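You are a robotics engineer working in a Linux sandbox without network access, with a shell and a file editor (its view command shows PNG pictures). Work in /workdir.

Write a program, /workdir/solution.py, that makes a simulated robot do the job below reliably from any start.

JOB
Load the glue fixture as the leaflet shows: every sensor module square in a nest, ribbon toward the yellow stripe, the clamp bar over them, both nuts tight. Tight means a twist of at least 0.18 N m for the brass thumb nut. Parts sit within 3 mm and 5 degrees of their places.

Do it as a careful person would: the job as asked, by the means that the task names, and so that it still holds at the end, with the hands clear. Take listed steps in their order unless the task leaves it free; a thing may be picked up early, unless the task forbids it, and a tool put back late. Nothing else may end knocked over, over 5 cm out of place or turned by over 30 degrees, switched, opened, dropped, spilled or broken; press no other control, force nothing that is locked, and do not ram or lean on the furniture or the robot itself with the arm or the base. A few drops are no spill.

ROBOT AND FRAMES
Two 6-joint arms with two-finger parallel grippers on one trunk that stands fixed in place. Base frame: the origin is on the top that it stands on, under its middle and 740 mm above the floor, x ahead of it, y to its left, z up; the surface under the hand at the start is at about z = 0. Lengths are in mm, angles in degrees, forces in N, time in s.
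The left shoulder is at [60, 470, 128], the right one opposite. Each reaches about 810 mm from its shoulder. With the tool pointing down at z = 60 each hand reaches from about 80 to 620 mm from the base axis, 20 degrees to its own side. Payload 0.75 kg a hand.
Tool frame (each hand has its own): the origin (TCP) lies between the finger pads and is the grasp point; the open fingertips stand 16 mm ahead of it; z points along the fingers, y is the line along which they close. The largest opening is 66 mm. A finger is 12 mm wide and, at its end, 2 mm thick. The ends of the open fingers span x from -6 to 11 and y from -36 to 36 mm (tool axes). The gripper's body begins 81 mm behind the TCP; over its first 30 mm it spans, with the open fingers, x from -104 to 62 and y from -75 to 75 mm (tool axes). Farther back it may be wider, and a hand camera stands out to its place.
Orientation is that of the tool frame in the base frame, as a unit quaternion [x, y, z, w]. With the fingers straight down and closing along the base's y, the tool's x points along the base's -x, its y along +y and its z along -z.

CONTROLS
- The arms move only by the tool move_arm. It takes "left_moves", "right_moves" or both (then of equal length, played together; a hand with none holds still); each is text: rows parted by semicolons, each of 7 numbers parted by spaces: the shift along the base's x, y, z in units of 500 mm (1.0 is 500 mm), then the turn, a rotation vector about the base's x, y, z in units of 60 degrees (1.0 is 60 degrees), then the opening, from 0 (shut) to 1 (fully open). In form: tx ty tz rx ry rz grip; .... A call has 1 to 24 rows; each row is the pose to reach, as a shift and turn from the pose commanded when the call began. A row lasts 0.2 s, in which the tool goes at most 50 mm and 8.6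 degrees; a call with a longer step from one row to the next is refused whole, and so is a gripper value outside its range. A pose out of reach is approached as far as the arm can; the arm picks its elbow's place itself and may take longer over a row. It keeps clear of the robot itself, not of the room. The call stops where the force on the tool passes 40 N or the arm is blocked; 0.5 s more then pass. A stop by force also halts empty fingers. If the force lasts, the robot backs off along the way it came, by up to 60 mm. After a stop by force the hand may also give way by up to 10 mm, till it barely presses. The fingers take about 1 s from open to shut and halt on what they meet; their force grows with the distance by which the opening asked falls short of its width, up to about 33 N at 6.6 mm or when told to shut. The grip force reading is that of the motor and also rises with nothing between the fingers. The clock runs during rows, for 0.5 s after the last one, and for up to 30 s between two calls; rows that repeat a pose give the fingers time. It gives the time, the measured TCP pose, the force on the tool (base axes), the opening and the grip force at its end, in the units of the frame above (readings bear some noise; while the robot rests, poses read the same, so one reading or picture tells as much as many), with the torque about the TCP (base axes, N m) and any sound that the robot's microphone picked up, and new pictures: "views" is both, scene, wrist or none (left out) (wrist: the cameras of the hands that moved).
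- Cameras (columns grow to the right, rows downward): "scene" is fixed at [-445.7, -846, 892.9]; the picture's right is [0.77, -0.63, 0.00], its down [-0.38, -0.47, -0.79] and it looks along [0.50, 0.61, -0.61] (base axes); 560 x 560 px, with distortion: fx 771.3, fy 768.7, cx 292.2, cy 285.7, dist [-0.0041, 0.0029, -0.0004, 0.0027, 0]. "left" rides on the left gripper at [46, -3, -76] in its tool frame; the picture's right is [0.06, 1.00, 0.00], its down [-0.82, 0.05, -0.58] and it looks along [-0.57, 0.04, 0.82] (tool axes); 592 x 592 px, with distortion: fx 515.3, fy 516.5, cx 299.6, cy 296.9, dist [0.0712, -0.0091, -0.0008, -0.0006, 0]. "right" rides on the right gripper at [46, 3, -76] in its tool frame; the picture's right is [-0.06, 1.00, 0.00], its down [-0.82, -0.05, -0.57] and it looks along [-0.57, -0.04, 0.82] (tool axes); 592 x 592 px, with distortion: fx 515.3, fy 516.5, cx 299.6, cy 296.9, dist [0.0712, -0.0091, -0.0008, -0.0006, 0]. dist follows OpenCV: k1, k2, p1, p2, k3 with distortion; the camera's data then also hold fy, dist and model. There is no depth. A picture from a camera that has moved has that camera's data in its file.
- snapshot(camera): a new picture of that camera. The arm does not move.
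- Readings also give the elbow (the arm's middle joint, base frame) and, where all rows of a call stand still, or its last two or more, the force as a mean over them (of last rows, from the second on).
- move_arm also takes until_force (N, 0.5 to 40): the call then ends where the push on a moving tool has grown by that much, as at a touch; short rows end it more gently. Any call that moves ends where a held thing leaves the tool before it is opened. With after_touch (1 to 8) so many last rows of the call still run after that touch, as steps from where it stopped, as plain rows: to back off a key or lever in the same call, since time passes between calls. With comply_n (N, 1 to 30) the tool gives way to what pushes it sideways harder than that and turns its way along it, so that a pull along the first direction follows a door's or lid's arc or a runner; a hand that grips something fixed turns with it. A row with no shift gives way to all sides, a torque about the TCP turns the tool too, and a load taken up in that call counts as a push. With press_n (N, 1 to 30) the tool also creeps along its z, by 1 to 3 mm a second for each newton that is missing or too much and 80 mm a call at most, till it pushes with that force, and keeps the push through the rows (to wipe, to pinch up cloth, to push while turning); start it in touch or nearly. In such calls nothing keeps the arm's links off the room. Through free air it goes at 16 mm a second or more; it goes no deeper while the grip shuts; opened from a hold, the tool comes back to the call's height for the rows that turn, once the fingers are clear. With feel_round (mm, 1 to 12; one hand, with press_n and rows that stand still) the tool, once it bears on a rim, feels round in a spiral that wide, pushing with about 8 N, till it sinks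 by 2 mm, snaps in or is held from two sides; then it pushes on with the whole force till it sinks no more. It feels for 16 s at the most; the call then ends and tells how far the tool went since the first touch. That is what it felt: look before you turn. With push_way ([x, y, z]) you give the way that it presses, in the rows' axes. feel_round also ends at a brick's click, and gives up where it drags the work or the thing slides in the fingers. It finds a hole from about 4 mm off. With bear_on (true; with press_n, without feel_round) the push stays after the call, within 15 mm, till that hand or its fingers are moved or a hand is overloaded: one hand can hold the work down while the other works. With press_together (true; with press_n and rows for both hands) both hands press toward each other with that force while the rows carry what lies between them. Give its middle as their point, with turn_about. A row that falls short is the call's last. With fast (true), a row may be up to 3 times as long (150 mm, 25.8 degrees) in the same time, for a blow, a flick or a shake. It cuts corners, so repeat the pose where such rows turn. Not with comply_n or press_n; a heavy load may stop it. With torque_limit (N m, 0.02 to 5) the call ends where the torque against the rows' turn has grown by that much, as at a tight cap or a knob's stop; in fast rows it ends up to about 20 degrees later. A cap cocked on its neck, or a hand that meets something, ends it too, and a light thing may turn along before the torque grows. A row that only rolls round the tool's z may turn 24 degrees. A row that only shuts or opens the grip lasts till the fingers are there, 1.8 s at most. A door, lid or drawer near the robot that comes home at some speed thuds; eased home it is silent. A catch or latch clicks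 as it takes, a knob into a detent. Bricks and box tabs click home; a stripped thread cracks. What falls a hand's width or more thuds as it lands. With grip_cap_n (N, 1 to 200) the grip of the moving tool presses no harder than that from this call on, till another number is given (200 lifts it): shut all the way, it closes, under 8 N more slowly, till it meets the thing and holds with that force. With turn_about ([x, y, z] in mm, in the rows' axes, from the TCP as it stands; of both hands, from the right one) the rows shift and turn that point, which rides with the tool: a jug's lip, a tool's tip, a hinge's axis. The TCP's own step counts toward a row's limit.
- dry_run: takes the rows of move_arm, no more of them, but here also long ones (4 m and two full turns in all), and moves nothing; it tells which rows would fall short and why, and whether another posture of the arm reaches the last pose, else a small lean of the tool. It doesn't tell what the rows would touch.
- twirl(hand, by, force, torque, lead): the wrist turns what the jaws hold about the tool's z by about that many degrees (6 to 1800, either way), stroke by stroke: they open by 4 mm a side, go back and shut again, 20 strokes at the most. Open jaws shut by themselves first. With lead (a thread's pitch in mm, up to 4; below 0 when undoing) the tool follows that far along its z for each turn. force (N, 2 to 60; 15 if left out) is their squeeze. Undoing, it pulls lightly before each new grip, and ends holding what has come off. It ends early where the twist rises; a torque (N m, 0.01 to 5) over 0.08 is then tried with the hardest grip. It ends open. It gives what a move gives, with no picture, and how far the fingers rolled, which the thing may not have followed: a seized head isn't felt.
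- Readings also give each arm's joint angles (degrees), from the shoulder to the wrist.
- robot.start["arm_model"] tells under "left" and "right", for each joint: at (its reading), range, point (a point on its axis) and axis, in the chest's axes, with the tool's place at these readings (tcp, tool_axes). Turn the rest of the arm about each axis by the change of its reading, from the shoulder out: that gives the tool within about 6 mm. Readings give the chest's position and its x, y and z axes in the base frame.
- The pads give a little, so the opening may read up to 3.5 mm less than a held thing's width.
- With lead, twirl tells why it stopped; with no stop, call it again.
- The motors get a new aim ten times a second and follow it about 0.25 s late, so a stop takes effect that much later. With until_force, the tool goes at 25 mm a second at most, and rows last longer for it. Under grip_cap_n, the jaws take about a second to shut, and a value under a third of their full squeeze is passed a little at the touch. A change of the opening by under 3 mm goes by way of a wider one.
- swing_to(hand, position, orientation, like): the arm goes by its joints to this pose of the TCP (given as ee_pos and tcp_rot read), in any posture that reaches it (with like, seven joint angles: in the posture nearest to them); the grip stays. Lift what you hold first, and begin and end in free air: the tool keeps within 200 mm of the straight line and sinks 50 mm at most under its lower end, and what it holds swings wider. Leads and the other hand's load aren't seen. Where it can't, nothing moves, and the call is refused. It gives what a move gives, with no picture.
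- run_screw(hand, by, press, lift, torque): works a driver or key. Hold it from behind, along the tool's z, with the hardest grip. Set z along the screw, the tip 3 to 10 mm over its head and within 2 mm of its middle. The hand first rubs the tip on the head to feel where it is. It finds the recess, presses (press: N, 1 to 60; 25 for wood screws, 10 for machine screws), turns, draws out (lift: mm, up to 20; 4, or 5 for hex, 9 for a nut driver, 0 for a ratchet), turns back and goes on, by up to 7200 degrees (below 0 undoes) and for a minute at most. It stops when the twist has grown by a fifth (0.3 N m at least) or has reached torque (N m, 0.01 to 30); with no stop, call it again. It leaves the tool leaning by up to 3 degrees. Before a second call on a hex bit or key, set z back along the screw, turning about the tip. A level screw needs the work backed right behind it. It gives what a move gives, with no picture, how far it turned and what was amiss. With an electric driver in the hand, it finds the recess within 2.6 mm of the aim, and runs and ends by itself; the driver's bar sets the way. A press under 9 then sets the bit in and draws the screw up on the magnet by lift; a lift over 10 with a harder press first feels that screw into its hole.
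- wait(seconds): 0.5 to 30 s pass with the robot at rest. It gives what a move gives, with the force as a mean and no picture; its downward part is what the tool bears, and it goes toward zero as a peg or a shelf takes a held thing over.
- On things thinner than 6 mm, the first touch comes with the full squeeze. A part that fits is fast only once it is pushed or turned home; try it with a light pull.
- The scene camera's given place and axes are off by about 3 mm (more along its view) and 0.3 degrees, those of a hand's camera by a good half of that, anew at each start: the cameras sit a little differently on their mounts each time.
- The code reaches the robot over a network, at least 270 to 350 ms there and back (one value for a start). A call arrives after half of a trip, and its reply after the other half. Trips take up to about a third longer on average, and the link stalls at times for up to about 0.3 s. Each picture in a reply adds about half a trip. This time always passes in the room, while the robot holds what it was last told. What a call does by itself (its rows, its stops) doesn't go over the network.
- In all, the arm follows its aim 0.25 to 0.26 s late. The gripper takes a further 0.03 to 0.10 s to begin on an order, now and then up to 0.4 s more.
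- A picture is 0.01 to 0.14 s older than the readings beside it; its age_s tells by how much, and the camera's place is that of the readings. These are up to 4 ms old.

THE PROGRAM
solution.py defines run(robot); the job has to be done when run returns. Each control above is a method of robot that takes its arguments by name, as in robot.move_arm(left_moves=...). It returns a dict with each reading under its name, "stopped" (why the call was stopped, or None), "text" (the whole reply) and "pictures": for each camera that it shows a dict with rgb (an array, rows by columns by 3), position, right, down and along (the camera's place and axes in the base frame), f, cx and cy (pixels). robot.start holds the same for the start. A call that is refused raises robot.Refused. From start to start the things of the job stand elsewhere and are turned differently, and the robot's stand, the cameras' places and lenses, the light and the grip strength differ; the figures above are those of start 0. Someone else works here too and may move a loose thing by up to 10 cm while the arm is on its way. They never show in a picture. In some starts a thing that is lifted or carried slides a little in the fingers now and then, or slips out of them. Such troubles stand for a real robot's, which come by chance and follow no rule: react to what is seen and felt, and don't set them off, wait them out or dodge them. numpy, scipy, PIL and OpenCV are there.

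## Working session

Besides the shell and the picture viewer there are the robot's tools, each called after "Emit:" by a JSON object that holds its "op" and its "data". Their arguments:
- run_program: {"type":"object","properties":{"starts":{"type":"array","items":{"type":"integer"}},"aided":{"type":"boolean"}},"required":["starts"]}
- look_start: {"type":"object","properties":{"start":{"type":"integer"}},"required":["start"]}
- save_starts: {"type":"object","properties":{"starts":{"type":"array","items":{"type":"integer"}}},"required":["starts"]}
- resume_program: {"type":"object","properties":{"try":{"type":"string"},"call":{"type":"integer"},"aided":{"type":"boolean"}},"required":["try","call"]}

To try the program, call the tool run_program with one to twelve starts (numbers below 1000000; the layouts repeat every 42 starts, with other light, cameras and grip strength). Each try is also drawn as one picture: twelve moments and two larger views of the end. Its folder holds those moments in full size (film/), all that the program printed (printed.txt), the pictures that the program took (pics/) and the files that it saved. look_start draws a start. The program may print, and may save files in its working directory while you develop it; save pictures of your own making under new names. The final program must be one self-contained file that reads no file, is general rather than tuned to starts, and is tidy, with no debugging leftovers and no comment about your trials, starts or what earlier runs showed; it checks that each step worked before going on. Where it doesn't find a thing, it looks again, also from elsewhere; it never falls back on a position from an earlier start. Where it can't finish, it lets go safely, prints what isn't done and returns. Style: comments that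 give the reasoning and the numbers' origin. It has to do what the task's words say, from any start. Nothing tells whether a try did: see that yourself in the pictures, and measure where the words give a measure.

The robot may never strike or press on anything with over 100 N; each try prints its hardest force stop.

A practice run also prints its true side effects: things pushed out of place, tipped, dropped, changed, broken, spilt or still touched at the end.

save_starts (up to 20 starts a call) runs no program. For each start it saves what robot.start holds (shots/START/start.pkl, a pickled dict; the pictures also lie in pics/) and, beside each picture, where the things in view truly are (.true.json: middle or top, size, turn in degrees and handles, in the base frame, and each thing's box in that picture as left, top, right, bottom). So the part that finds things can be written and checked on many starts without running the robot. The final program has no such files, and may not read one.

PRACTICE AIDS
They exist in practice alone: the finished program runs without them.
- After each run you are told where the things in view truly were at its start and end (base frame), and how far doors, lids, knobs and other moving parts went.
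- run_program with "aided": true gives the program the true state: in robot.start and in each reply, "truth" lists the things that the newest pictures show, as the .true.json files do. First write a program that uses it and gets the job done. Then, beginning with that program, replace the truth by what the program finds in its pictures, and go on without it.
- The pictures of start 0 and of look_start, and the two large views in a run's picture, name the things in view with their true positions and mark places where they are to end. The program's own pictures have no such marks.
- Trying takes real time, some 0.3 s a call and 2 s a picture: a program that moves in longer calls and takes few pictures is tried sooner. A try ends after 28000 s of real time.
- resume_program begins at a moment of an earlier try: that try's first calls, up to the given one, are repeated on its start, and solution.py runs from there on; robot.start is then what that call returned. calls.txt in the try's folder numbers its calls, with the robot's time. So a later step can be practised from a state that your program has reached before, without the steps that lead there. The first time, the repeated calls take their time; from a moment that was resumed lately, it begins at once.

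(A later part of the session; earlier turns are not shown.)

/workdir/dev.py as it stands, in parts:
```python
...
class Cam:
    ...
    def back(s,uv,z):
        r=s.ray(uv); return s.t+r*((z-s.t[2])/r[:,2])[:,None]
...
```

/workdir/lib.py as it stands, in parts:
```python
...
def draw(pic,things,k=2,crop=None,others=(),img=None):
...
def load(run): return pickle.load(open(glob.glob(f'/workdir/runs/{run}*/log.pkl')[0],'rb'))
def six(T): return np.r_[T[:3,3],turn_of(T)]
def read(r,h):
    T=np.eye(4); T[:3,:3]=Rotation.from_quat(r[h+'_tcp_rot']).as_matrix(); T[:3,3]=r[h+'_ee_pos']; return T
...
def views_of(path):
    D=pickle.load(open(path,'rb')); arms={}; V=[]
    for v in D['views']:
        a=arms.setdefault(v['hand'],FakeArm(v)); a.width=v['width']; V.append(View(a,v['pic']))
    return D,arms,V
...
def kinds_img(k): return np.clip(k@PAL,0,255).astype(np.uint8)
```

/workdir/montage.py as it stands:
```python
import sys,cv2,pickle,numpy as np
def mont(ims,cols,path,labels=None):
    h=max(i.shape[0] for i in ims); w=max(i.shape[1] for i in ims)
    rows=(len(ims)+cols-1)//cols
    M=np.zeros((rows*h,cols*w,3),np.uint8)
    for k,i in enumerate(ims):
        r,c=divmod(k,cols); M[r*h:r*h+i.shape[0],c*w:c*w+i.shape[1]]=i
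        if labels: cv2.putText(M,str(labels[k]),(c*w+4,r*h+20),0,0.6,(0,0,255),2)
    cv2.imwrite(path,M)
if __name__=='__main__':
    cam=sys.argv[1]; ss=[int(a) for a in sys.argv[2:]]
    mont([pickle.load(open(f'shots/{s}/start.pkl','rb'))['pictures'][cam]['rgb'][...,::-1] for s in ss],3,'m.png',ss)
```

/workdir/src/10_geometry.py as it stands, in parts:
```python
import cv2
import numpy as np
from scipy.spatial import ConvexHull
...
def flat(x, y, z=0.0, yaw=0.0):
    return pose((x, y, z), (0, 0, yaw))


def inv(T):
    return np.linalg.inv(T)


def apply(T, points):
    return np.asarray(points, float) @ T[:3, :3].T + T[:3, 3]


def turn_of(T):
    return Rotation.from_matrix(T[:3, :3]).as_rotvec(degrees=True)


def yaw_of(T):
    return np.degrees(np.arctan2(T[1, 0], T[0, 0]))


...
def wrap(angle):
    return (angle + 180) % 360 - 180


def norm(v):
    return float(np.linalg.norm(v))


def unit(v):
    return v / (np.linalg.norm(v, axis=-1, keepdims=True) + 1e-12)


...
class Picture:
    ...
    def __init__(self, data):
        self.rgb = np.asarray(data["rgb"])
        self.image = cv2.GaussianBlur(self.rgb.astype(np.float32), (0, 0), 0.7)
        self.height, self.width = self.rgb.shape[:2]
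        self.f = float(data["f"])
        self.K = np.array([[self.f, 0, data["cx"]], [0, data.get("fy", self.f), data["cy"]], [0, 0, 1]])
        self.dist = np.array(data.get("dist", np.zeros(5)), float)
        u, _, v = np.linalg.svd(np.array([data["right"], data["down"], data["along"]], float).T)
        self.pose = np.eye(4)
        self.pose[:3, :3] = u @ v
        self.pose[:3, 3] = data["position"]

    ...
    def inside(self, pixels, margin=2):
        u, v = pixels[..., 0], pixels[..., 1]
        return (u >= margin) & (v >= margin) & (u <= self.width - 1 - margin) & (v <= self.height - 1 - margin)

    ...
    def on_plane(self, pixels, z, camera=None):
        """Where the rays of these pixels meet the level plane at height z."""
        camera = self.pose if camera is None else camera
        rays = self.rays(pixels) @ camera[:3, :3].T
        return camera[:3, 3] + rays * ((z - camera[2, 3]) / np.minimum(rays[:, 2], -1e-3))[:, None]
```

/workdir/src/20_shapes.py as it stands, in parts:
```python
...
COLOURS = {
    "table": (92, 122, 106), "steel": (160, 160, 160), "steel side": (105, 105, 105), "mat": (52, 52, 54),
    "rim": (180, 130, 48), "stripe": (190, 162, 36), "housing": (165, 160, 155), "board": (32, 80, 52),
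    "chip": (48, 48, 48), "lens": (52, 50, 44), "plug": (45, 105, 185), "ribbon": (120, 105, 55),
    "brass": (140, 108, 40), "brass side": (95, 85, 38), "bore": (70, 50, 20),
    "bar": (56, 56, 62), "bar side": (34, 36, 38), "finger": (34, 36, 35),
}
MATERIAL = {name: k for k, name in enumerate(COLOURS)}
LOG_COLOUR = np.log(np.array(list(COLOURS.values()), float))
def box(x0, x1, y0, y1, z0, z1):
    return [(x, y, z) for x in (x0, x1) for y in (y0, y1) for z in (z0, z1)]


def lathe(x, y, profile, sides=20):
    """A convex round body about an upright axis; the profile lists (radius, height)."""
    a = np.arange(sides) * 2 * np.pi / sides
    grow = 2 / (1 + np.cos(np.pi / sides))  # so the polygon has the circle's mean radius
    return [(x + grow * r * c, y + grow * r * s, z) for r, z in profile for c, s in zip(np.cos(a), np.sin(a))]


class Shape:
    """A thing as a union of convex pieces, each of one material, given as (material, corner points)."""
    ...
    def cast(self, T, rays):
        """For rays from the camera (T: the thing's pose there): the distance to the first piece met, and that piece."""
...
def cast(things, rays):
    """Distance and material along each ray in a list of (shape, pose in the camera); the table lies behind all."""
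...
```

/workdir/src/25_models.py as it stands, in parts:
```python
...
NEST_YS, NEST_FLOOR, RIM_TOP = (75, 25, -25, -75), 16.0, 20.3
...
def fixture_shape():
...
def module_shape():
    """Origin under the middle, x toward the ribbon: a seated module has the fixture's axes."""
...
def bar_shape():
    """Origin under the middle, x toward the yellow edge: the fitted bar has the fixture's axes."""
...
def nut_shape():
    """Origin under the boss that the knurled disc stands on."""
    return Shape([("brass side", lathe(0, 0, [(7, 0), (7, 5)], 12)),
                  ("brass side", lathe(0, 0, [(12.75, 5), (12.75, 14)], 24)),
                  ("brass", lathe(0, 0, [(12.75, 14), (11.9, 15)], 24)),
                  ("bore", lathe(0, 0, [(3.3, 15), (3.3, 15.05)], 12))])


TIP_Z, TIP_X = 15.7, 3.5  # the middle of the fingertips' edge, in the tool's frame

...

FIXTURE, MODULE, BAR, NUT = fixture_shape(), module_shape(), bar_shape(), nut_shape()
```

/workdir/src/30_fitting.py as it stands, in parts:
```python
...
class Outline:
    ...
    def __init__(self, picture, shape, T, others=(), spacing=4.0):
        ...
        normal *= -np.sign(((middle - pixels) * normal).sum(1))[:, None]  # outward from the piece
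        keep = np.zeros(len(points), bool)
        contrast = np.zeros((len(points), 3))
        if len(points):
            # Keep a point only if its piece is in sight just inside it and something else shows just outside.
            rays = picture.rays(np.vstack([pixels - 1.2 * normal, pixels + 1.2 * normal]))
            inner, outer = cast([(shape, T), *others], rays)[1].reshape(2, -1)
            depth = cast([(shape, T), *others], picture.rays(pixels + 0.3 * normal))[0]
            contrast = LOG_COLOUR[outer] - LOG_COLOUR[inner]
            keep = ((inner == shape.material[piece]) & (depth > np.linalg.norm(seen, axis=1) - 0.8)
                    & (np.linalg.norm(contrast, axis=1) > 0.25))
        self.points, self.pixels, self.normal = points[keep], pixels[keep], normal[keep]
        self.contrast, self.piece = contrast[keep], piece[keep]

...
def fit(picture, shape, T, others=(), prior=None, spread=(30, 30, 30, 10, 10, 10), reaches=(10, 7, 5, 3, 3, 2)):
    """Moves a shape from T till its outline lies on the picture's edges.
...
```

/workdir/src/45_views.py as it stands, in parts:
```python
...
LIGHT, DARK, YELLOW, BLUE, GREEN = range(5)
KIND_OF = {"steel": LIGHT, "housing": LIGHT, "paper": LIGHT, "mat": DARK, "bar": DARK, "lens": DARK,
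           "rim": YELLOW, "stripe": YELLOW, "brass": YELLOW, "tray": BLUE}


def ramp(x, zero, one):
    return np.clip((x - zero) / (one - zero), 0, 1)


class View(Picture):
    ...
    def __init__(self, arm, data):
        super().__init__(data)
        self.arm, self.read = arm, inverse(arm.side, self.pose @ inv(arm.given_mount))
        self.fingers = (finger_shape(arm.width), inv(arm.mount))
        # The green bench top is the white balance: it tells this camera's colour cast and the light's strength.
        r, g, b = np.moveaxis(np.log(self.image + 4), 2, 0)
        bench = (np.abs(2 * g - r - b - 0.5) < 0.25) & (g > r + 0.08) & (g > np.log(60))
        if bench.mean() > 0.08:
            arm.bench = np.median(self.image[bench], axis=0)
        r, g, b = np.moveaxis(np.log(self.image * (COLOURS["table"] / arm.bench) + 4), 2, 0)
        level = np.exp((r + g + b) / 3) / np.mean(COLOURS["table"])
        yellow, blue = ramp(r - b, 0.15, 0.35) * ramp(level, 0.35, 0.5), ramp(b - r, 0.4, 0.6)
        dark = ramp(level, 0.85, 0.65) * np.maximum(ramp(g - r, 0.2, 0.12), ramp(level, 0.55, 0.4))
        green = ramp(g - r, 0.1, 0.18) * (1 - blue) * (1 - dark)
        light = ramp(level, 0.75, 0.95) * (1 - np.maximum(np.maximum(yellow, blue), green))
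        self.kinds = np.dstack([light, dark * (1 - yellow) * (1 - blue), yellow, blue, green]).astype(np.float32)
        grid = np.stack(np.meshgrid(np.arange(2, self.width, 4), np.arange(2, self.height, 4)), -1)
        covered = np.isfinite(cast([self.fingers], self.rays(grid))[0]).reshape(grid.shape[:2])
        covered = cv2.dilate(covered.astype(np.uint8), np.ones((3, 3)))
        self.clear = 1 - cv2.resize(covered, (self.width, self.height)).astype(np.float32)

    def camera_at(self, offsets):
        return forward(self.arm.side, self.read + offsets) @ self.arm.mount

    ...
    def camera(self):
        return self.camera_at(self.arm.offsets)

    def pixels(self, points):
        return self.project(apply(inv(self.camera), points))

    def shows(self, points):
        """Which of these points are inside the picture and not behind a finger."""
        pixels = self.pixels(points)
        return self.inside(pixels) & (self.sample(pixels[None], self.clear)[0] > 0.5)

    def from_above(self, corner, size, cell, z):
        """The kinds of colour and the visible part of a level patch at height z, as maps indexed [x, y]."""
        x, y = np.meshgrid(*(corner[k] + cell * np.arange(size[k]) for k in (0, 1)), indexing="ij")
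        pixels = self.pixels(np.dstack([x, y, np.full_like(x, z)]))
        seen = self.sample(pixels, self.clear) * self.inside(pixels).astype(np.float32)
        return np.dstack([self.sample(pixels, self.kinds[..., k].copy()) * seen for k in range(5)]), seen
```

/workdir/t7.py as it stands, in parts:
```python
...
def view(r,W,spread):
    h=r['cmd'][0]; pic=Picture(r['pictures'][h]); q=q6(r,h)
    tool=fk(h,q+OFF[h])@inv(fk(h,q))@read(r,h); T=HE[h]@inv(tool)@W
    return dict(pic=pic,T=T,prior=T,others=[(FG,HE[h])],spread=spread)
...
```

```bash
cd /workdir && python - <<'E'
p='src/45_views.py'; s=open(p).read()
s=s.replace('''        # The green bench top is the white balance: it tells this camera's colour cast and the light's strength.
''','''        # The green bench top gives the white balance. Its excess of green is the same in warm and in cold light.
''')
s=s.replace("(np.abs(2 * g - r - b - 0.5) < 0.25) & (g > r + 0.08) & (g > np.log(60))","(np.abs(2 * g - r - b - 0.39) < 0.13) & (np.abs(r - b) < 0.45) & (g > np.log(60))")
s=s.replace("ramp(b - r, 0.4, 0.6)","ramp(b - r, 0.3, 0.45)")
s=s.replace('''KIND_OF = {"steel": LIGHT, "housing": LIGHT, "paper": LIGHT, "mat": DARK, "bar": DARK, "lens": DARK,
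           "rim": YELLOW, "stripe": YELLOW, "brass": YELLOW, "tray": BLUE}
''','')
s+='''

def rect(x, y, half_x, half_y, middle_x=0):
    return (np.abs(x - middle_x) < half_x) & (np.abs(y) < half_y)


# A pattern lists regions of a thing's top view as (kind of colour, whether it should be there, region).
def fixture_pattern(x, y):
    return [(LIGHT, True, rect(x, y, 46, 136) & ~rect(x, y, 38, 101, 12)), (DARK, True, rect(x, y, 24, 99)),
            (YELLOW, True, rect(x, y, 8, 99, 37)), (LIGHT, False, rect(x, y, 62, 152) & ~rect(x, y, 51, 141))]


def module_pattern(x, y):
    lens = np.hypot(x, y) < 8
    return [(LIGHT, True, rect(x, y, 16, 10) & ~lens), (DARK, True, lens),
            (LIGHT, False, rect(x, y, 24, 18) & ~rect(x, y, 18, 12))]


def bar_pattern(x, y):
    return [(DARK, True, rect(x, y, 22, 129) & ~rect(x, y, 16, 100, 9)), (YELLOW, True, rect(x, y, 3, 100, 20.3)),
            (DARK, False, rect(x, y, 36, 143) & ~rect(x, y, 27, 134))]


def nut_pattern(x, y):
    r = np.hypot(x, y)
    return [(YELLOW, True, (r > 4) & (r < 12)), (YELLOW, False, (r > 17) & (r < 22))]


def tray_pattern(x, y):
    return [(BLUE, True, rect(x, y, 43, 98)), (BLUE, False, rect(x, y, 58, 113) & ~rect(x, y, 47, 102))]


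def leaflet_pattern(x, y):
    """Only the foot of the card, since its upper part lies elsewhere in each view."""
    return [(LIGHT, True, rect(x, y, 15, 205, 17)), (GREEN, True, rect(x, y, 15, 205, -17)),
            (GREEN, True, rect(x, y, 12, 240, 10) & (np.abs(y) > 214))]


class Kind:
    """A kind of thing: its shape and its pattern, which lies at height `top` and is sought on a grid of `cell` mm."""

    def __init__(self, name, shape, pattern, top, cell, yaws):
        self.name, self.shape, self.top, self.cell, self.yaws = name, shape, top, cell, yaws
        self.radius = np.hypot(*shape.corners[:, :2].T).max()
        line = cell * np.arange(-(self.radius + 20) // cell + 1, (self.radius + 20) // cell + 1)
        x, y = np.meshgrid(line, line, indexing="ij")
        self.masks = [[(kind, there, (mask / mask.sum()).astype(np.float32))
                       for kind, there, mask in pattern(x * c + y * s, y * c - x * s)]
                      for c, s in zip(np.cos(np.radians(yaws)), np.sin(np.radians(yaws)))]

    def spot(self, views, z=0.0, area=None, most=6, least=0.12):
        """The best matches of the pattern for a thing standing at height z, as (score, pose), best first."""
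        low, high = BENCH if area is None else (area[0][:2] - area[1], area[0][:2] + area[1])
        size = ((high - low) // self.cell).astype(int) + 1
        kinds, seen = map(sum, zip(*(view.from_above(low, size, self.cell, z + self.top) for view in views)))
        kinds, seen = kinds / np.maximum(seen, 1e-3)[..., None], np.minimum(seen, 1)
        if not seen.any():
            return []
        scores = []
        for regions in self.masks:
            # What no view shows counts as a poor match, but not as a contradiction.
            scores.append(np.prod([0.3 + cv2.filter2D(((kinds[..., kind] if there else 1 - kinds[..., kind]) - 0.3) * seen,
                                                      -1, mask, borderType=cv2.BORDER_CONSTANT)
                                   for kind, there, mask in regions], axis=0))
        best, yaw = np.max(scores, axis=0), self.yaws[np.argmax(scores, axis=0)]
        found = []
        while len(found) < most and best.max() > least:
            i, j = np.unravel_index(best.argmax(), best.shape)
            found.append((best[i, j], flat(*(low + self.cell * np.array([i, j])), z, yaw[i, j])))
            cv2.circle(best, (int(j), int(i)), int(max(20, self.radius / 2) / self.cell), 0, -1)
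        return found


BENCH = np.array([[-150.0, -750.0], [650.0, 750.0]])  # all that a hand can reach
FIXTURE = Kind("fixture", fixture_shape(), fixture_pattern, 14, 4, np.arange(0, 360, 4))
MODULE = Kind("sensor module", module_shape(), module_pattern, 12, 2, np.arange(0, 180, 15))
BAR = Kind("clamp bar", bar_shape(), bar_pattern, 8, 3, np.arange(0, 360, 3))
NUT = Kind("thumb nut", nut_shape(), nut_pattern, 13, 2, np.zeros(1))
TRAY = Kind("tray", Shape([("tray", box(-45, 45, -100, 100, 0, 8))]), tray_pattern, 8, 3, np.arange(0, 180, 3))
LEAFLET = Kind("leaflet", leaflet_shape(), leaflet_pattern, 0, 4, np.arange(-90, 90, 2))
'''
open(p,'w').write(s)
p='src/25_models.py'; s=open(p).read()
s=s.replace('''

FIXTURE, MODULE, BAR, NUT = fixture_shape(), module_shape(), bar_shape(), nut_shape()
''','')
s=s.replace('''TIP_Z, TIP_X =''','''def leaflet_shape():
    """An A3 card that leans back by 27 degrees; origin under the middle of its lower edge, x toward its back."""
    return Shape([("paper", [(x, y, z) for x, z in ((0, 0), (135, 265), (193, 0)) for y in (-210, 210)])])


TIP_Z, TIP_X =''')
open(p,'w').write(s)
p='src/20_shapes.py'; s=open(p).read()
s=s.replace('''"finger": (34, 36, 35),''','''"finger": (34, 36, 35),
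    "tray": (60, 90, 135), "paper": (200, 195, 180),''')
open(p,'w').write(s)
E
tail -5 src/25_models.py
cat > t8.py <<'E'
from lib import *
for s in (0,12,24,36):
    D,arms,V=views_of(f'runs/009_start{s}/log.pkl'); print('==',s,D['fixture'])
    for k,v in enumerate(V):
        t=time.time(); f=FIXTURE.spot([v],most=1,least=0.03); t1=time.time()-t
        if f:
            sc,T=f[0]; t=time.time(); ft=fit(v,FIXTURE.shape,inv(v.camera)@T,[v.fingers],spread=(30,30,30,5,5,10),reaches=(14,10,7,5,3,2)); W=v.camera@ft.T
            print(k,'%.2f'%sc,six(T)[[0,1,5]],'share %.2f n %d'%(ft.share,ft.count),six(W),'%.1f %.1f'%(t1,time.time()-t))
E
python t8.py
```

```text
def finger_shape(opening):
    section = [(8.5, 0, TIP_Z), (-1.5, 0, TIP_Z), (8.5, 1.6, TIP_Z), (-1.5, 1.6, TIP_Z),
               (-24.8, 6.3, -50), (22, 6.3, -50), (23, 25, -50), (-24.8, 25, -50)]
    return Shape([("finger", [(x, s * (opening / 2 + y), z) for x, y, z in section]) for s in (-1, 1)])
== 0 (260, 50)
0 0.22 [258.  38.   0.] share 0.95 n 476 [259.32  44.34   6.96  -0.09   0.25   0.78] 1.9 0.1
1 0.20 [266.  46.   0.] share 0.98 n 459 [266.    46.11   5.75  -0.14  -0.79   0.51] 1.8 0.1
2 0.04 [262.  54.  -4.] share 0.98 n 174 [268.65  50.47   2.4   -1.05  -0.36   0.62] 1.8 0.1
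4 0.19 [238.  62.   0.] share 0.96 n 431 [236.98  65.23   4.37   1.31   1.62   0.38] 1.8 0.1
5 0.06 [250.  78.   0.] share 0.97 n 152 [252.1   72.89  18.33   2.75  -0.25   0.37] 1.9 0.1
8 0.36 [262.  46.   0.] share 0.97 n 892 [261.72  44.26   3.05  -0.65  -0.69   0.48] 1.9 0.1
9 0.61 [262.  46.   0.] share 0.95 n 861 [263.12  47.48   5.03   0.07  -0.3    0.71] 1.8 0.1
10 0.42 [246.  62.   0.] share 0.96 n 910 [247.46  63.5    0.75   1.71   1.07  -0.1 ] 1.9 0.1
11 0.60 [246.  62.   0.] share 0.93 n 851 [246.87  61.92   2.87   1.32   1.77  -0.29] 1.9 0.1
== 12 (260, 150)
1 0.40 [278. 202.   0.] share 0.97 n 736 [279.18 197.48 -16.2    6.18  -2.64  -2.18] 1.8 0.1
2 0.12 [242. 210.   0.] share 0.95 n 465 [232.56 198.87 -29.65   5.75   2.53  -2.28] 2.0 0.1
4 0.07 [266. 106.   0.] share 0.98 n 238 [271.53 115.09 -21.77  -3.08  -0.2    0.79] 1.9 0.1
5 0.03 [490.  54.  -4.] share 0.13 n 59 [492.65  60.53 -10.15   4.76  -3.61  -2.95] 1.8 0.1
6 0.04 [ 282. -574.  -88.] share 0.05 n 22 [ 285.18 -576.04   16.01    1.32    0.23  -89.39] 1.8 0.1
8 0.26 [286. 178.  -4.] share 0.97 n 811 [285.4  175.44  -4.01   4.75  -3.8   -3.73] 1.9 0.1
9 0.46 [270. 170.  -4.] share 0.94 n 841 [272.73 168.54  -5.1    4.42  -2.11  -3.73] 1.9 0.1
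10 0.22 [266. 118.   0.] share 0.96 n 815 [267.58 122.51 -10.26  -4.    -0.3    0.68] 1.9 0.1
11 0.43 [262. 118.   0.] share 0.94 n 873 [267.27 121.33  -9.34  -4.35   0.41   0.67] 1.8 0.1
== 24 (160, -50)
0 0.41 [146. -34.   4.] share 0.97 n 679 [147.46 -35.08  -4.23   1.07   4.29   3.06] 1.9 0.1
4 0.31 [186. -54.  -4.] share 0.96 n 657 [187.65 -54.37   1.36  -1.15  -1.86  -3.47] 2.0 0.1
5 0.14 [190. -58.  -4.] share 0.95 n 452 [186.37 -56.89  -7.47  -2.07  -2.34  -3.36] 1.8 0.1
6 0.03 [ 190. -362.  -12.] share 0.16 n 97 [ 193.43 -351.39  -38.06   -0.44  -33.59  -16.56] 1.8 0.1
8 0.42 [154. -38.   4.] share 0.97 n 950 [152.25 -39.09   1.29   0.76   2.83   3.87] 1.9 0.1
9 0.57 [170. -34.   4.] share 0.93 n 861 [170.81 -33.47   0.74   1.37   1.56   4.37] 1.8 0.1
10 0.21 [182. -54.   0.] share 0.95 n 709 [184.   -52.02   0.73  -0.78  -2.97  -2.47] 2.0 0.1
11 0.46 [202. -58.  -4.] share 0.94 n 847 [200.37 -59.01   1.83  -1.79  -4.11  -2.96] 1.9 0.1
== 36 (260, 150)
0 0.05 [238. 162.   0.] share 0.99 n 177 [241.14 163.3   -6.49   0.98   2.62  -1.21] 1.9 0.1
1 0.44 [234. 150.   0.] share 0.97 n 706 [235.79 148.2    4.97  -0.86   2.33  -1.29] 1.9 0.1
2 0.06 [238. 130.  -4.] share 0.98 n 247 [241.89 132.76  20.9   -3.8    1.81  -1.03] 1.9 0.1
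4 0.03 [-126.  126. -128.] share 0.11 n 43 [ -96.01   83.69   79.13    6.81   -0.64 -126.74] 1.9 0.1
5 0.05 [286. 122.   0.] share 0.93 n 169 [288.97 135.76 -18.44  -1.34  -2.56  -1.06] 1.9 0.1
6 0.03 [ 318. -590.  -88.] share 0.05 n 15 [ 323.64 -597.9    -7.99    0.09   -0.1   -91.14] 1.9 0.1
8 0.44 [242. 154.   0.] share 0.97 n 929 [241.62 155.    -1.08  -0.26   3.37  -0.38] 1.9 0.1
9 0.61 [234. 158.   0.] share 0.94 n 850 [236.55 155.67  -0.73   0.33   4.13  -0.4 ] 1.9 0.1
10 0.22 [278. 150.   0.] share 0.94 n 710 [278.39 152.92  -0.43  -0.63  -4.1   -0.91] 1.9 0.1
11 0.57 [278. 150.   0.] share 0.92 n 845 [281.89 149.72   0.23  -1.23  -3.75  -1.08] 1.9 0.1
```

```bash
cd /workdir && python - <<'E'
p='src/45_views.py'; s=open(p).read()
a=s.index("    def spot(self"); b=s.index("        scores = []")
s=s[:a]+'''    def spot(self, views, z=0.0, near=None, within=None, most=6, least=0.1):
        """The best matches of the pattern for a thing standing at height z, as (score, pose), best first."""
        corners = np.vstack([view.on_plane([(u, v) for u in (0, view.width) for v in (0, view.height)], z, view.camera)
                             for view in views])[:, :2]
        low, high = np.clip((corners.min(0) - self.radius / 2, corners.max(0) + self.radius / 2), *BENCH)
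        if near is not None:
            low, high = np.clip((near[:2] - within - self.radius - 15, near[:2] + within + self.radius + 15), low, high)
        size = ((high - low) // self.cell).astype(int) + 1
        kinds, seen = map(sum, zip(*(view.from_above(low, size, self.cell, z + self.top) for view in views)))
        kinds, seen = kinds / np.maximum(seen, 1e-3)[..., None], np.minimum(seen, 1)
'''+s[b:]
s=s.replace('''            found.append((best[i, j], flat(*(low + self.cell * np.array([i, j])), z, yaw[i, j])))
''','''            place = low + self.cell * np.array([i, j])
            if near is None or norm(place - near[:2]) < within:
                found.append((best[i, j], flat(*place, z, yaw[i, j])))
''')
s=s.replace("fixture_pattern, 14, 4, np.arange(0, 360, 4))","fixture_pattern, 14, 5, np.arange(0, 360, 5))")
open(p,'w').write(s)
E
cat > src/50_scene.py <<'E'


# ---------------------------------------------------------------- what lies where


class Thing:
    def __init__(self, kind, T, count=0):
        self.kind, self.T, self.count = kind, T, count

    @property
    def place(self):
        return self.T[:3, 3]


class Calibration:
    """A Kalman filter for both arms' joint offsets and the fixture's x, y and yaw, fed with sights of the fixture.

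    The offsets drift with the posture and the load, so the newest sight rules where the hand is working.
    """

    def __init__(self, arms, fixture):
        self.arms, self.fixture = arms, fixture
        self.covariance = np.diag(np.r_[np.full(12, 2.0), 100, 100, 20] ** 2)
        self.postures = {}

    def update(self, view, seen):
        arm, k = view.arm, 6 * self.arms.index(view.arm)
        own = slice(k, k + 6)
        travel = norm((view.read - self.postures.get(arm, view.read))[:5])
        self.postures[arm] = view.read
        self.covariance[own, own] += np.eye(6) * (0.06 ** 2 + (0.004 * travel) ** 2)
        prior = np.r_[self.arms[0].offsets, self.arms[1].offsets, self.fixture.place[:2], yaw_of(self.fixture.T)]
        noise = seen.covariance + np.diag(np.repeat((0.15, 0.05), 3) ** 2)

        def miss(x):
            away = inv(view.camera_at(x[own]) @ seen.T) @ flat(x[12], x[13], 0, x[14])
            return np.r_[away[:3, 3], turn_of(away)]

        x = prior
        for _ in range(3):
            H = np.stack([miss(x + d) - miss(x) for d in 0.01 * np.eye(15)], 1) / 0.01
            gain = self.covariance @ H.T @ np.linalg.inv(H @ self.covariance @ H.T + noise)
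            x = prior - gain @ (miss(x) + H @ (prior - x))
        self.covariance -= gain @ H @ self.covariance
        self.arms[0].offsets, self.arms[1].offsets, self.fixture.T = x[:6], x[6:12], flat(x[12], x[13], 0, x[14])
E
cat > t8.py <<'E'
from lib import *
res={}
for s in (0,3,8,12,16,18,22,24,28,33,36,37):
    D,arms,V=views_of(f'runs/009_start{s}/log.pkl'); t=time.time()
    F=[]
    for k,v in enumerate(V):
        for sc,T in FIXTURE.spot([v],most=1,least=0.04):
            ft=fit(v,FIXTURE.shape,inv(v.camera)@T,[v.fingers],spread=(30,30,30,10,10,10),reaches=(14,10,7,5,3,2))
            if ft.share>.7 and ft.count>300: F.append((k,v,ft))
    W=F[0][1].camera@F[0][2].T
    fx=Thing(FIXTURE,flat(W[0,3],W[1,3],0,yaw_of(W))); C=Calibration([arms['left'],arms['right']],fx)
    pre=[]
    for k,v,ft in F:
        e=six(inv(fx.T)@v.camera@ft.T); pre.append('%d:%.1f/%.1f'%(k,norm(e[:3]),norm(e[3:]))); C.update(v,ft)
    post=['%.1f/%.1f'%(norm(e[:3]),norm(e[3:])) for k,v,ft in F for e in [six(inv(fx.T)@v.camera@ft.T)]]
    print(s,D['fixture'],six(fx.T)[[0,1,5]],arms['left'].offsets,arms['right'].offsets,'%.0fs'%(time.time()-t)); print('   pre',*pre); print('   post',*post)
    res[s]=(fx.T,arms['left'].offsets,arms['right'].offsets)
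pickle.dump(res,open('cal009.pkl','wb'))
E
python t8.py
```

```text
0 (260, 50) [254.34  49.42  -0.16] [ 0.17 -0.49  1.    0.49 -0.05 -0.55] [ 0.52 -0.38  0.36 -1.87  0.94  0.06] 10s
   pre 0:7.0/0.3 1:7.8/0.7 4:24.4/2.1 8:0.7/0.3 9:2.6/0.7 10:5.3/0.3 11:3.0/0.6
   post 2.7/0.6 2.8/0.4 4.0/0.3 1.8/0.4 1.1/0.5 1.7/0.4 0.8/0.4
3 (210, 100) [212.68 103.72   0.49] [ 0.67 -0.25  0.97 -3.12 -0.81  0.9 ] [ 1.34  1.03 -0.68 -2.03 -1.97 -1.89] 10s
   pre 0:1.3/2.2 1:6.8/0.8 4:27.3/4.4 8:2.9/0.2 9:3.4/0.6 10:6.9/0.3 11:2.6/0.5
   post 3.3/0.1 3.0/0.8 4.7/0.6 2.0/0.3 0.9/0.5 1.9/0.2 0.8/0.4
8 (210, 100) [211.49  98.35  -0.48] [-0.28 -0.09  0.1   1.89 -1.11 -2.63] [ 0.21  0.46 -0.07 -1.86  0.76  3.02] 10s
   pre 0:3.2/1.2 1:7.6/1.2 4:25.1/2.8 8:1.8/0.7 9:5.3/0.8 10:7.7/0.5 11:3.5/0.9
   post 3.2/0.1 3.4/1.3 3.2/0.8 2.2/0.5 1.0/0.5 1.6/0.5 0.7/0.4
12 (260, 150) [270.65 150.74   0.96] [-2.31 -0.97  0.78  4.12 -2.22  3.14] [-0.7  -1.08  1.85  1.49 -4.6  -0.4 ] 9s
   pre 1:16.2/6.8 2:4.6/0.5 8:2.2/0.4 9:2.2/0.5 10:23.8/4.4 11:3.5/1.3
   post 2.1/1.0 0.8/0.4 1.3/0.5 0.9/0.3 1.6/0.4 0.9/0.6
16 (210, -100) [ 206.78 -100.44    0.62] [-0.68 -0.1   0.85  1.16  1.68  1.72] [ 0.57 -0.54  1.   -0.42 -1.08 -3.26] 9s
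   pre 4:2.2/2.2 5:10.3/0.9 8:21.0/3.7 9:2.8/1.0 10:2.1/0.2 11:3.1/0.9
   post 2.1/0.3 1.7/1.2 1.3/0.6 0.8/0.4 1.5/0.3 1.1/0.8
18 (260, -150) [ 257.88 -155.54   -0.58] [-0.14 -0.04 -0.18  1.58 -1.01 -0.04] [-0.02 -1.44  1.32 -1.46  0.23  3.21] 11s
   pre 5:1.3/2.0 6:7.8/1.9 8:14.6/1.9 9:2.8/0.5 10:4.5/1.3 11:1.6/0.4
   post 2.8/1.4 6.0/1.6 1.1/0.4 0.5/0.2 0.8/0.7 0.7/0.3
22 (210, 0) [216.37  -2.76  -0.6 ] [ 0.04 -0.29  0.8   2.24 -4.2  -0.32] [ 0.16 -0.01  0.63 -1.96 -1.37 -3.24] 10s
   pre 0:12.4/4.4 1:5.2/1.2 4:38.2/5.3 8:1.8/0.6 9:3.1/0.4 10:0.6/0.4 11:3.9/0.3
   post 1.3/0.4 2.6/1.2 2.1/0.5 1.3/0.2 0.5/0.3 1.3/0.2 0.4/0.3
24 (160, -50) [163.06 -47.6   -0.53] [ 0.76 -0.36  1.35 -1.05 -2.55 -4.22] [-1.78 -0.62  0.75  4.89 -0.51 -3.55] 9s
   pre 0:4.2/4.5 4:9.8/6.5 5:7.2/1.7 8:5.2/0.4 9:2.0/0.6 10:1.6/0.1 11:5.0/0.7
   post 1.2/0.5 3.4/0.2 2.9/1.5 1.6/0.3 0.5/0.3 2.5/0.5 0.8/0.5
28 (110, 0) [109.22   0.28   0.24] [-0.69 -0.03  0.62  0.91  0.94  0.31] [ 0.14 -0.63  0.5   0.76 -1.45  0.76] 11s
   pre 0:10.1/1.8 4:13.0/2.2 8:1.9/0.5 9:1.3/0.6 10:2.4/0.3 11:0.7/0.2
   post 1.9/0.2 2.5/0.3 0.5/0.4 0.4/0.3 0.5/0.4 0.2/0.1
33 (210, -100) [210.51 -99.78   0.01] [ 0.81  0.37  0.13 -2.71 -0.18  0.36] [-0.47  0.13  0.22  1.34 -0.19 -0.08] 9s
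   pre 0:6.3/3.0 4:9.5/1.3 5:3.5/0.9 8:5.2/0.3 9:3.1/0.8 10:1.3/0.4 11:5.1/0.5
   post 3.6/0.8 3.3/0.4 2.3/0.7 1.2/0.3 0.6/0.3 2.2/0.3 0.6/0.4
36 (260, 150) [262.74 155.48  -0.43] [ 1.15 -0.71  1.25 -3.23 -2.43  0.78] [-1.73  0.34 -0.82  4.39  0.65 -0.66] 9s
   pre 1:4.9/2.5 8:3.2/1.3 9:3.6/0.8 10:11.8/4.6 11:8.4/0.9
   post 1.3/0.6 1.7/0.4 1.3/0.5 2.0/0.7 0.5/0.2
37 (260, -50) [256.86 -51.95  -0.79] [ 1.36 -0.11  0.17 -1.53 -2.35  3.29] [-2.   -0.34  0.51  2.5   2.26  1.23] 9s
   pre 0:10.2/2.2 4:41.8/5.5 5:8.0/0.9 8:7.4/0.4 9:3.4/0.9 10:1.4/0.5 11:3.4/0.8
   post 2.9/0.3 3.5/0.2 3.5/0.6 1.8/0.4 0.9/0.4 2.6/0.7 1.2/0.5
```

```bash
cd /workdir && python - <<'E'
p='src/10_geometry.py'; s=open(p).read()
s=s.replace('''        self.height, self.width = self.rgb.shape[:2]
''','''        self.palette = LOG_COLOUR
        self.height, self.width = self.rgb.shape[:2]
''').replace("import cv2\n","import copy\n\nimport cv2\n")
open(p,'w').write(s)
p='src/30_fitting.py'; s=open(p).read()
s=s.replace("LOG_COLOUR[outer] - LOG_COLOUR[inner]","picture.palette[outer] - picture.palette[inner]")
open(p,'w').write(s)
p='src/45_views.py'; s=open(p).read()
s=s.replace('''    def camera_at(self''','''    def yellow_only(self):
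        """This view in two colours. Brass mirrors the lamps, so only its hue, not its brightness, marks its outline."""
        view = copy.copy(self)
        view.image = np.repeat(60 + 120 * cv2.GaussianBlur(self.kinds[..., YELLOW], (0, 0), 1.0)[..., None], 3, axis=2)
        view.palette = np.log([[180 if name in ("brass", "rim", "stripe") else 60] * 3 for name in COLOURS])
        return view

    def camera_at(self''')
open(p,'w').write(s)
p='src/25_models.py'; s=open(p).read()
a=s.index('    return Shape([("brass side"'); b=s.index("def leaflet_shape")
s=s[:a]+'''    return Shape([("brass", lathe(0, 0, [(7, 0), (7, 5)], 12)),
                  ("brass", lathe(0, 0, [(11.9, 5), (12.75, 6), (12.75, 14), (11.9, 15)], 24))])


'''+s[b:]
open(p,'w').write(s)
p='src/20_shapes.py'; s=open(p).read()
s=s.replace('''"brass": (140, 108, 40), "brass side": (95, 85, 38), "bore": (70, 50, 20),
    "bar"''','''"brass": (140, 108, 40), "bar"''')
open(p,'w').write(s)
E
cat >> src/50_scene.py <<'E'


def level(T):
    return flat(*T[:3, 3], yaw_of(T))


class Scene:
    """What is known of the bench: the fixture, the leaflet, the tray and the loose parts."""

    def __init__(self, arms):
        self.arms, self.things, self.fixture = arms, [], None

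    def all(self, kind):
        return [thing for thing in self.things if thing.kind is kind]

    def behind(self, view, leave_out=()):
        """The fingers and the known things near the line of sight, as shapes in the camera."""
        eye = inv(view.camera)
        return [view.fingers] + [(thing.kind.shape, eye @ thing.T) for thing in self.things
                                 if thing not in leave_out and view.inside(view.pixels(thing.place), -600)]

    def measure(self, view, kind, guesses, spread, leave_out=(), rough=6.0):
        """The best fit from these poses, which may be `rough` mm off."""
        picture, others, eye = view.yellow_only() if kind is NUT else view, self.behind(view, leave_out), inv(view.camera)
        first = np.clip(rough * view.f / norm((eye @ guesses[0])[:3, 3]), 5, 24)
        reaches = np.geomspace(first, 2, 6).round().astype(int)
        fits = [fit(picture, kind.shape, eye @ T, others, spread=spread, reaches=reaches) for T in guesses]
        return max(fits, key=lambda f: f.share * np.sqrt(f.count))

    def on_fixture(self, point):
        x, y, _ = apply(inv(self.fixture.T), point)
        return abs(x) < 44 and abs(y) < 134

    def detect(self, view, kind, near=None, within=None):
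        """The parts of this kind that the view shows."""
        found, eye = [], view.camera[:3, 3]
        for score, T in kind.spot([view], near=near, within=within):
            # The pattern was sought at table height; along the same line of sight it may lie on the fixture.
            top = T[:3, 3] + (0, 0, kind.top)
            raised = top + (eye - top) * NEST_FLOOR / (eye - top)[2]
            if self.on_fixture(raised):
                T[:3, 3] = raised - (0, 0, kind.top - 2)
            sight = unit(apply(inv(view.camera), top))[None]
            if any(np.isfinite(card.kind.shape.cast(inv(view.camera) @ card.T, sight)[0][0]) for card in self.all(LEAFLET)):
                continue  # a part printed on the leaflet
            guesses = [T, T @ flat(0, 0, 0, 180)] if kind is MODULE else [T]
            same = [thing for thing in self.all(kind) if norm((thing.place - T[:3, 3])[:2]) < kind.radius + 8]
            best = self.measure(view, kind, guesses, (20, 20, 4, 3, 3, 20), same)
            found.append(Thing(kind, view.camera @ best.T, best.count)); found[-1].dbg=(score,best.share)
        return found
E
cat >> lib.py <<'E'
def tpose(t):
    n=t['name']; c=np.array(t['centre'],float)
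    if n=='sensor module': return MODULE,flat(c[0],c[1],c[2]-13.5,t['yaw'])
    if n=='clamp bar': return BAR,flat(c[0],c[1],c[2]-4,t['yaw']+90)
    if n=='brass thumb nut': return NUT,flat(c[0],c[1],c[2]-7.5,0)
    if n=='leaflet': return LEAFLET,flat(c[0],c[1],0,t['yaw']+90)@flat(-96.5,0)
    return TRAY,flat(c[0],c[1],0,t['yaw']+90)
E
cat > t8.py <<'E'
from lib import *
cal=pickle.load(open('cal009.pkl','rb'))
good={};bad={}
for s in (0,3,8,12,16,18,22,24,28,33,36,37):
    D,arms,V=views_of(f'runs/009_start{s}/log.pkl'); t=time.time()
    F,arms['left'].offsets,arms['right'].offsets=cal[s]
    S=Scene(list(arms.values())); S.fixture=Thing(FIXTURE,F); S.things.append(S.fixture)
    TT=[tpose(x) for x in D['truth']]
    txt=''
    for kind in (LEAFLET,TRAY):
        f=kind.spot(V,most=2,least=0.02); tr=[T for k,T in TT if k is kind]
        txt+=' %s %s %s'%(kind.name,['%.2f'%x[0] for x in f],six(inv(tr[0])@f[0][1])[[0,1,5]] if tr else six(f[0][1])[[0,1,5]])
        S.things.append(Thing(kind,f[0][1]))
    print(s,txt,'%.0fs'%(time.time()-t))
    for kind in (MODULE,NUT,BAR):
        t=time.time(); hits={}
        for k,v in enumerate(V[:8]):
            for th in S.detect(v,kind):
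                tr=[(norm(T[:2,3]-th.place[:2]),i,T) for i,(kk,T) in enumerate(TT) if kk is kind]
                d,i,T=min(tr,key=lambda x:x[0])
                row=[s,k,*th.dbg,th.count,d,th.place[2]-T[2,3],wrap(yaw_of(th.T)-yaw_of(T)),*th.place[:2]]
                (good if d<22 else bad).setdefault(kind.name,[]).append(row)
                if d<22: hits[i]=max(hits.get(i,0),round(th.dbg[1],2))
        print('    ',kind.name,[float(hits.get(i,0)) for i,(kk,T) in enumerate(TT) if kk is kind],'%.0fs'%(time.time()-t),end='')
    print()
for n in good:
    G=np.array(good[n]); print(n,len(G)); print(np.percentile(np.c_[G[:,2:7],np.abs(G[:,7])],[0,5,25,50,95,100],axis=0))
    B=np.array(bad.get(n,[])); print('bad',len(B)); 
    if len(B): print(B[np.argsort(-B[:,3])[:6]])
pickle.dump((good,bad),open('gb.pkl','wb'))
E
python t8.py
```

```text
0  leaflet ['0.83', '0.59'] [-5.68 -3.44  0.  ] tray ['0.95', '0.62'] [-2. -2.  0.] 6s
     sensor module [0.89, 0.87, 0.91, 0.46] 7s     thumb nut [1.0, 1.0] 2s     clamp bar [0.94] 18s
3  leaflet ['0.84', '0.60'] [2.49 2.56 1.  ] tray ['0.95', '0.62'] [0. 2. 0.] 4s
     sensor module [0.81, 0.75, 0.5, 0.66] 6s     thumb nut [1.0, 1.0] 2s     clamp bar [0.77] 18s
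8  leaflet ['0.80', '0.59'] [ 1.31  0.01 -1.  ] tray ['0.97', '0.62'] [ 6. -4.  0.] 4s
     sensor module [0.9, 0.78, 0.83, 0.58] 5s     thumb nut [1.0, 1.0] 2s     clamp bar [0.84] 18s
12  leaflet ['0.82', '0.55'] [10.46 -1.5   1.  ] tray ['0.98', '0.62'] [7. 0. 0.] 4s
     sensor module [0.87, 0.91, 0.94, 0.45] 7s     thumb nut [1.0, 1.0] 2s     clamp bar [0.84] 17s
16  leaflet ['0.83', '0.56'] [370. -18.   4.] tray ['0.93', '0.62'] [-3. -2.  0.] 5s
     sensor module [0.84, 0.82, 0.81, 0.49] 7s     thumb nut [1.0, 1.0] 2s     clamp bar [0.8] 17s
18  leaflet ['0.83', '0.59'] [-0.5  1.   0. ] tray ['0.96', '0.63'] [261. 129. 177.] 5s
     sensor module [0.84, 0.44, 0.77, 0.65] 8s     thumb nut [1.0, 1.0] 2s     clamp bar [0.85] 16s
22  leaflet ['0.80', '0.57'] [ 7.81 -9.55  0.  ] tray ['0.97', '0.63'] [ 9. -3.  0.] 4s
     sensor module [0.0, 0.81, 0.83, 0.64] 7s     thumb nut [1.0, 1.0] 3s     clamp bar [0.92] 18s
24  leaflet ['0.80', '0.60'] [2.63 5.28 0.  ] tray ['0.98', '0.63'] [5. 2. 0.] 4s
     sensor module [0.7, 0.35, 0.85, 0.69] 7s     thumb nut [1.0, 1.0] 2s     clamp bar [0.88] 17s
28  leaflet ['0.79', '0.54'] [-4.41 -3.58  2.  ] tray ['0.94', '0.61'] [-2. -3.  0.] 4s
     sensor module [0.9, 0.83, 0.64, 0.83] 7s     thumb nut [1.0, 0.0] 3s     clamp bar [0.95] 18s
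33  leaflet ['0.78', '0.59'] [-3.24  7.06  0.  ] tray ['0.95', '0.63'] [  1.46   2.42 179.  ] 4s
     sensor module [0.89, 0.92, 0.74, 0.68] 7s     thumb nut [1.0, 1.0] 2s     clamp bar [0.94] 16s
36  leaflet ['0.76', '0.57'] [454. 102.  10.] tray ['0.98', '0.62'] [4. 3. 0.] 4s
     sensor module [0.72, 0.86, 0.87, 0.75] 7s     thumb nut [1.0, 1.0] 2s     clamp bar [0.96] 18s
37  leaflet ['0.80', '0.57'] [ -1.26 -14.71  -1.  ] tray ['0.98', '0.62'] [  3.29  -1.48 179.  ] 4s
     sensor module [0.72, 0.44, 0.92, 0.7] 7s     thumb nut [1.0, 1.0] 2s     clamp bar [0.97] 20s
sensor module 116
[[  0.11   0.17  14.     0.58  -2.48   0.04]
 [  0.22   0.25  17.75   1.91  -1.82   0.09]
 [  0.27   0.41  29.75   3.37  -1.42   0.58]
 [  0.33   0.65  52.     5.52  -1.     1.68]
 [  0.43   0.9   70.25  20.39  -0.33 178.02]
 [  0.47   0.94  78.    21.79  -0.17 179.76]]
bad 300
[[   3.      4.      0.32    0.47   29.     25.05   -0.66   73.35  224.74  103.26]
 [  36.      4.      0.23    0.44   33.    261.13  -19.61  142.88   26.94   10.25]
 [  33.      4.      0.26    0.4    30.    124.32   -0.56 -137.36   26.73    1.92]
 [  28.      4.      0.24    0.4    26.     68.08   -1.51  -11.84  126.67  -92.48]
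 [  18.      4.      0.26    0.4    29.    154.85   -0.56 -115.33   29.09   -5.1 ]
 [   8.      0.      0.26    0.37   31.    198.92  -18.54   -5.15   29.47    0.66]]
thumb nut 53
[[ 0.19  0.    0.    0.23 -0.61  0.  ]
 [ 0.21  0.12  3.    1.15 -0.5   0.  ]
 [ 0.98  1.   24.    2.93 -0.31  0.24]
 [ 1.    1.   26.    5.15 -0.17  1.05]
 [ 1.    1.   28.   13.96  0.38  7.23]
 [ 1.    1.   28.   20.47  0.67 10.24]]
bad 458
[[  18.      1.      0.31    0.79   11.     92.17   17.37    1.8   269.12 -129.07]
 [  22.      0.      0.6     0.71   12.    107.98   17.42    0.    243.18  -81.54]
 [  22.      0.      0.45    0.69    9.     91.88   17.45   -0.    243.86   18.53]
 [  24.      2.      0.22    0.67    8.    756.79   -0.44   -0.05  494.62  634.8 ]
 [  12.      4.      0.38    0.67    8.    203.28   17.64   -1.76  257.5   117.98]
 [  18.      4.      0.59    0.65   11.     44.06   17.29   -0.64  287.03  -72.41]]
clamp bar 33
[[  0.1    0.62  65.     1.    -1.98   0.07]
 [  0.11   0.65  70.6    1.9   -1.68   0.08]
 [  0.31   0.72 169.     3.76   0.04   0.4 ]
 [  0.68   0.83 240.     5.23   0.86   0.62]
 [  0.99   0.95 377.2   12.99   4.28   1.03]
 [  1.     0.97 404.    16.4    5.01   1.08]]
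bad 209
[[  33.      7.      0.3     0.63  140.     68.34   -1.2    -0.11  491.91 -401.39]
 [  36.      5.      0.32    0.61  136.     72.37    1.91    0.16   99.66   -9.65]
 [  33.      7.      0.12    0.6    81.    129.53   -0.29   -0.64  552.88 -396.  ]
 [  22.      0.      0.15    0.59  116.     72.22   -0.32   -0.25  207.2  -188.24]
 [  33.      7.      0.34    0.57  193.     56.96   -0.43   -0.25  367.28 -414.18]
 [  22.      5.      0.35    0.55  146.     64.78    1.56   -0.76   81.2  -241.26]]
```

```bash
cd /workdir && cat > t9.py <<'E'
from lib import *
cal=pickle.load(open('cal009.pkl','rb')); ims=[]; lab=[]
for s in (0,3,18,24,37,22):
    D,arms,V=views_of(f'runs/009_start{s}/log.pkl')
    F,arms['left'].offsets,arms['right'].offsets=cal[s]
    S=Scene(list(arms.values())); S.fixture=Thing(FIXTURE,F); S.things.append(S.fixture)
    for kind,T in [tpose(x) for x in D['truth']]:
        if kind is not MODULE: continue
        for k,v in enumerate(V[:8]):
            if v.shows(T[None,:3,3]+[0,0,10])[0]:
                ths=S.detect(v,MODULE,T[:3,3],20)
                if ths and ths[0].dbg[1]>.7 and len(ims)%6: continue
                u=v.pixels(T[:3,3]+[0,0,10])
                im=draw(v,[(MODULE.shape,inv(v.camera)@t.T) for t in ths[:1]],k=3,crop=(u[0],u[1],35))
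                ims+=[im,cv2.resize(kinds_img(cv2.getRectSubPix(v.kinds[...,0].copy(),(70,70),tuple(u))[...,None]*np.eye(5)[0]+sum(cv2.getRectSubPix(v.kinds[...,j].copy(),(70,70),tuple(u))[...,None]*np.eye(5)[j] for j in range(1,5))),(210,210))]; lab+=['%d/%d'%(s,k),'%.2f %.2f'%ths[0].dbg if ths else '-']
mont(ims[:48],8,'m.png',lab)
E
python t9.py
```

```text
(no output)
```

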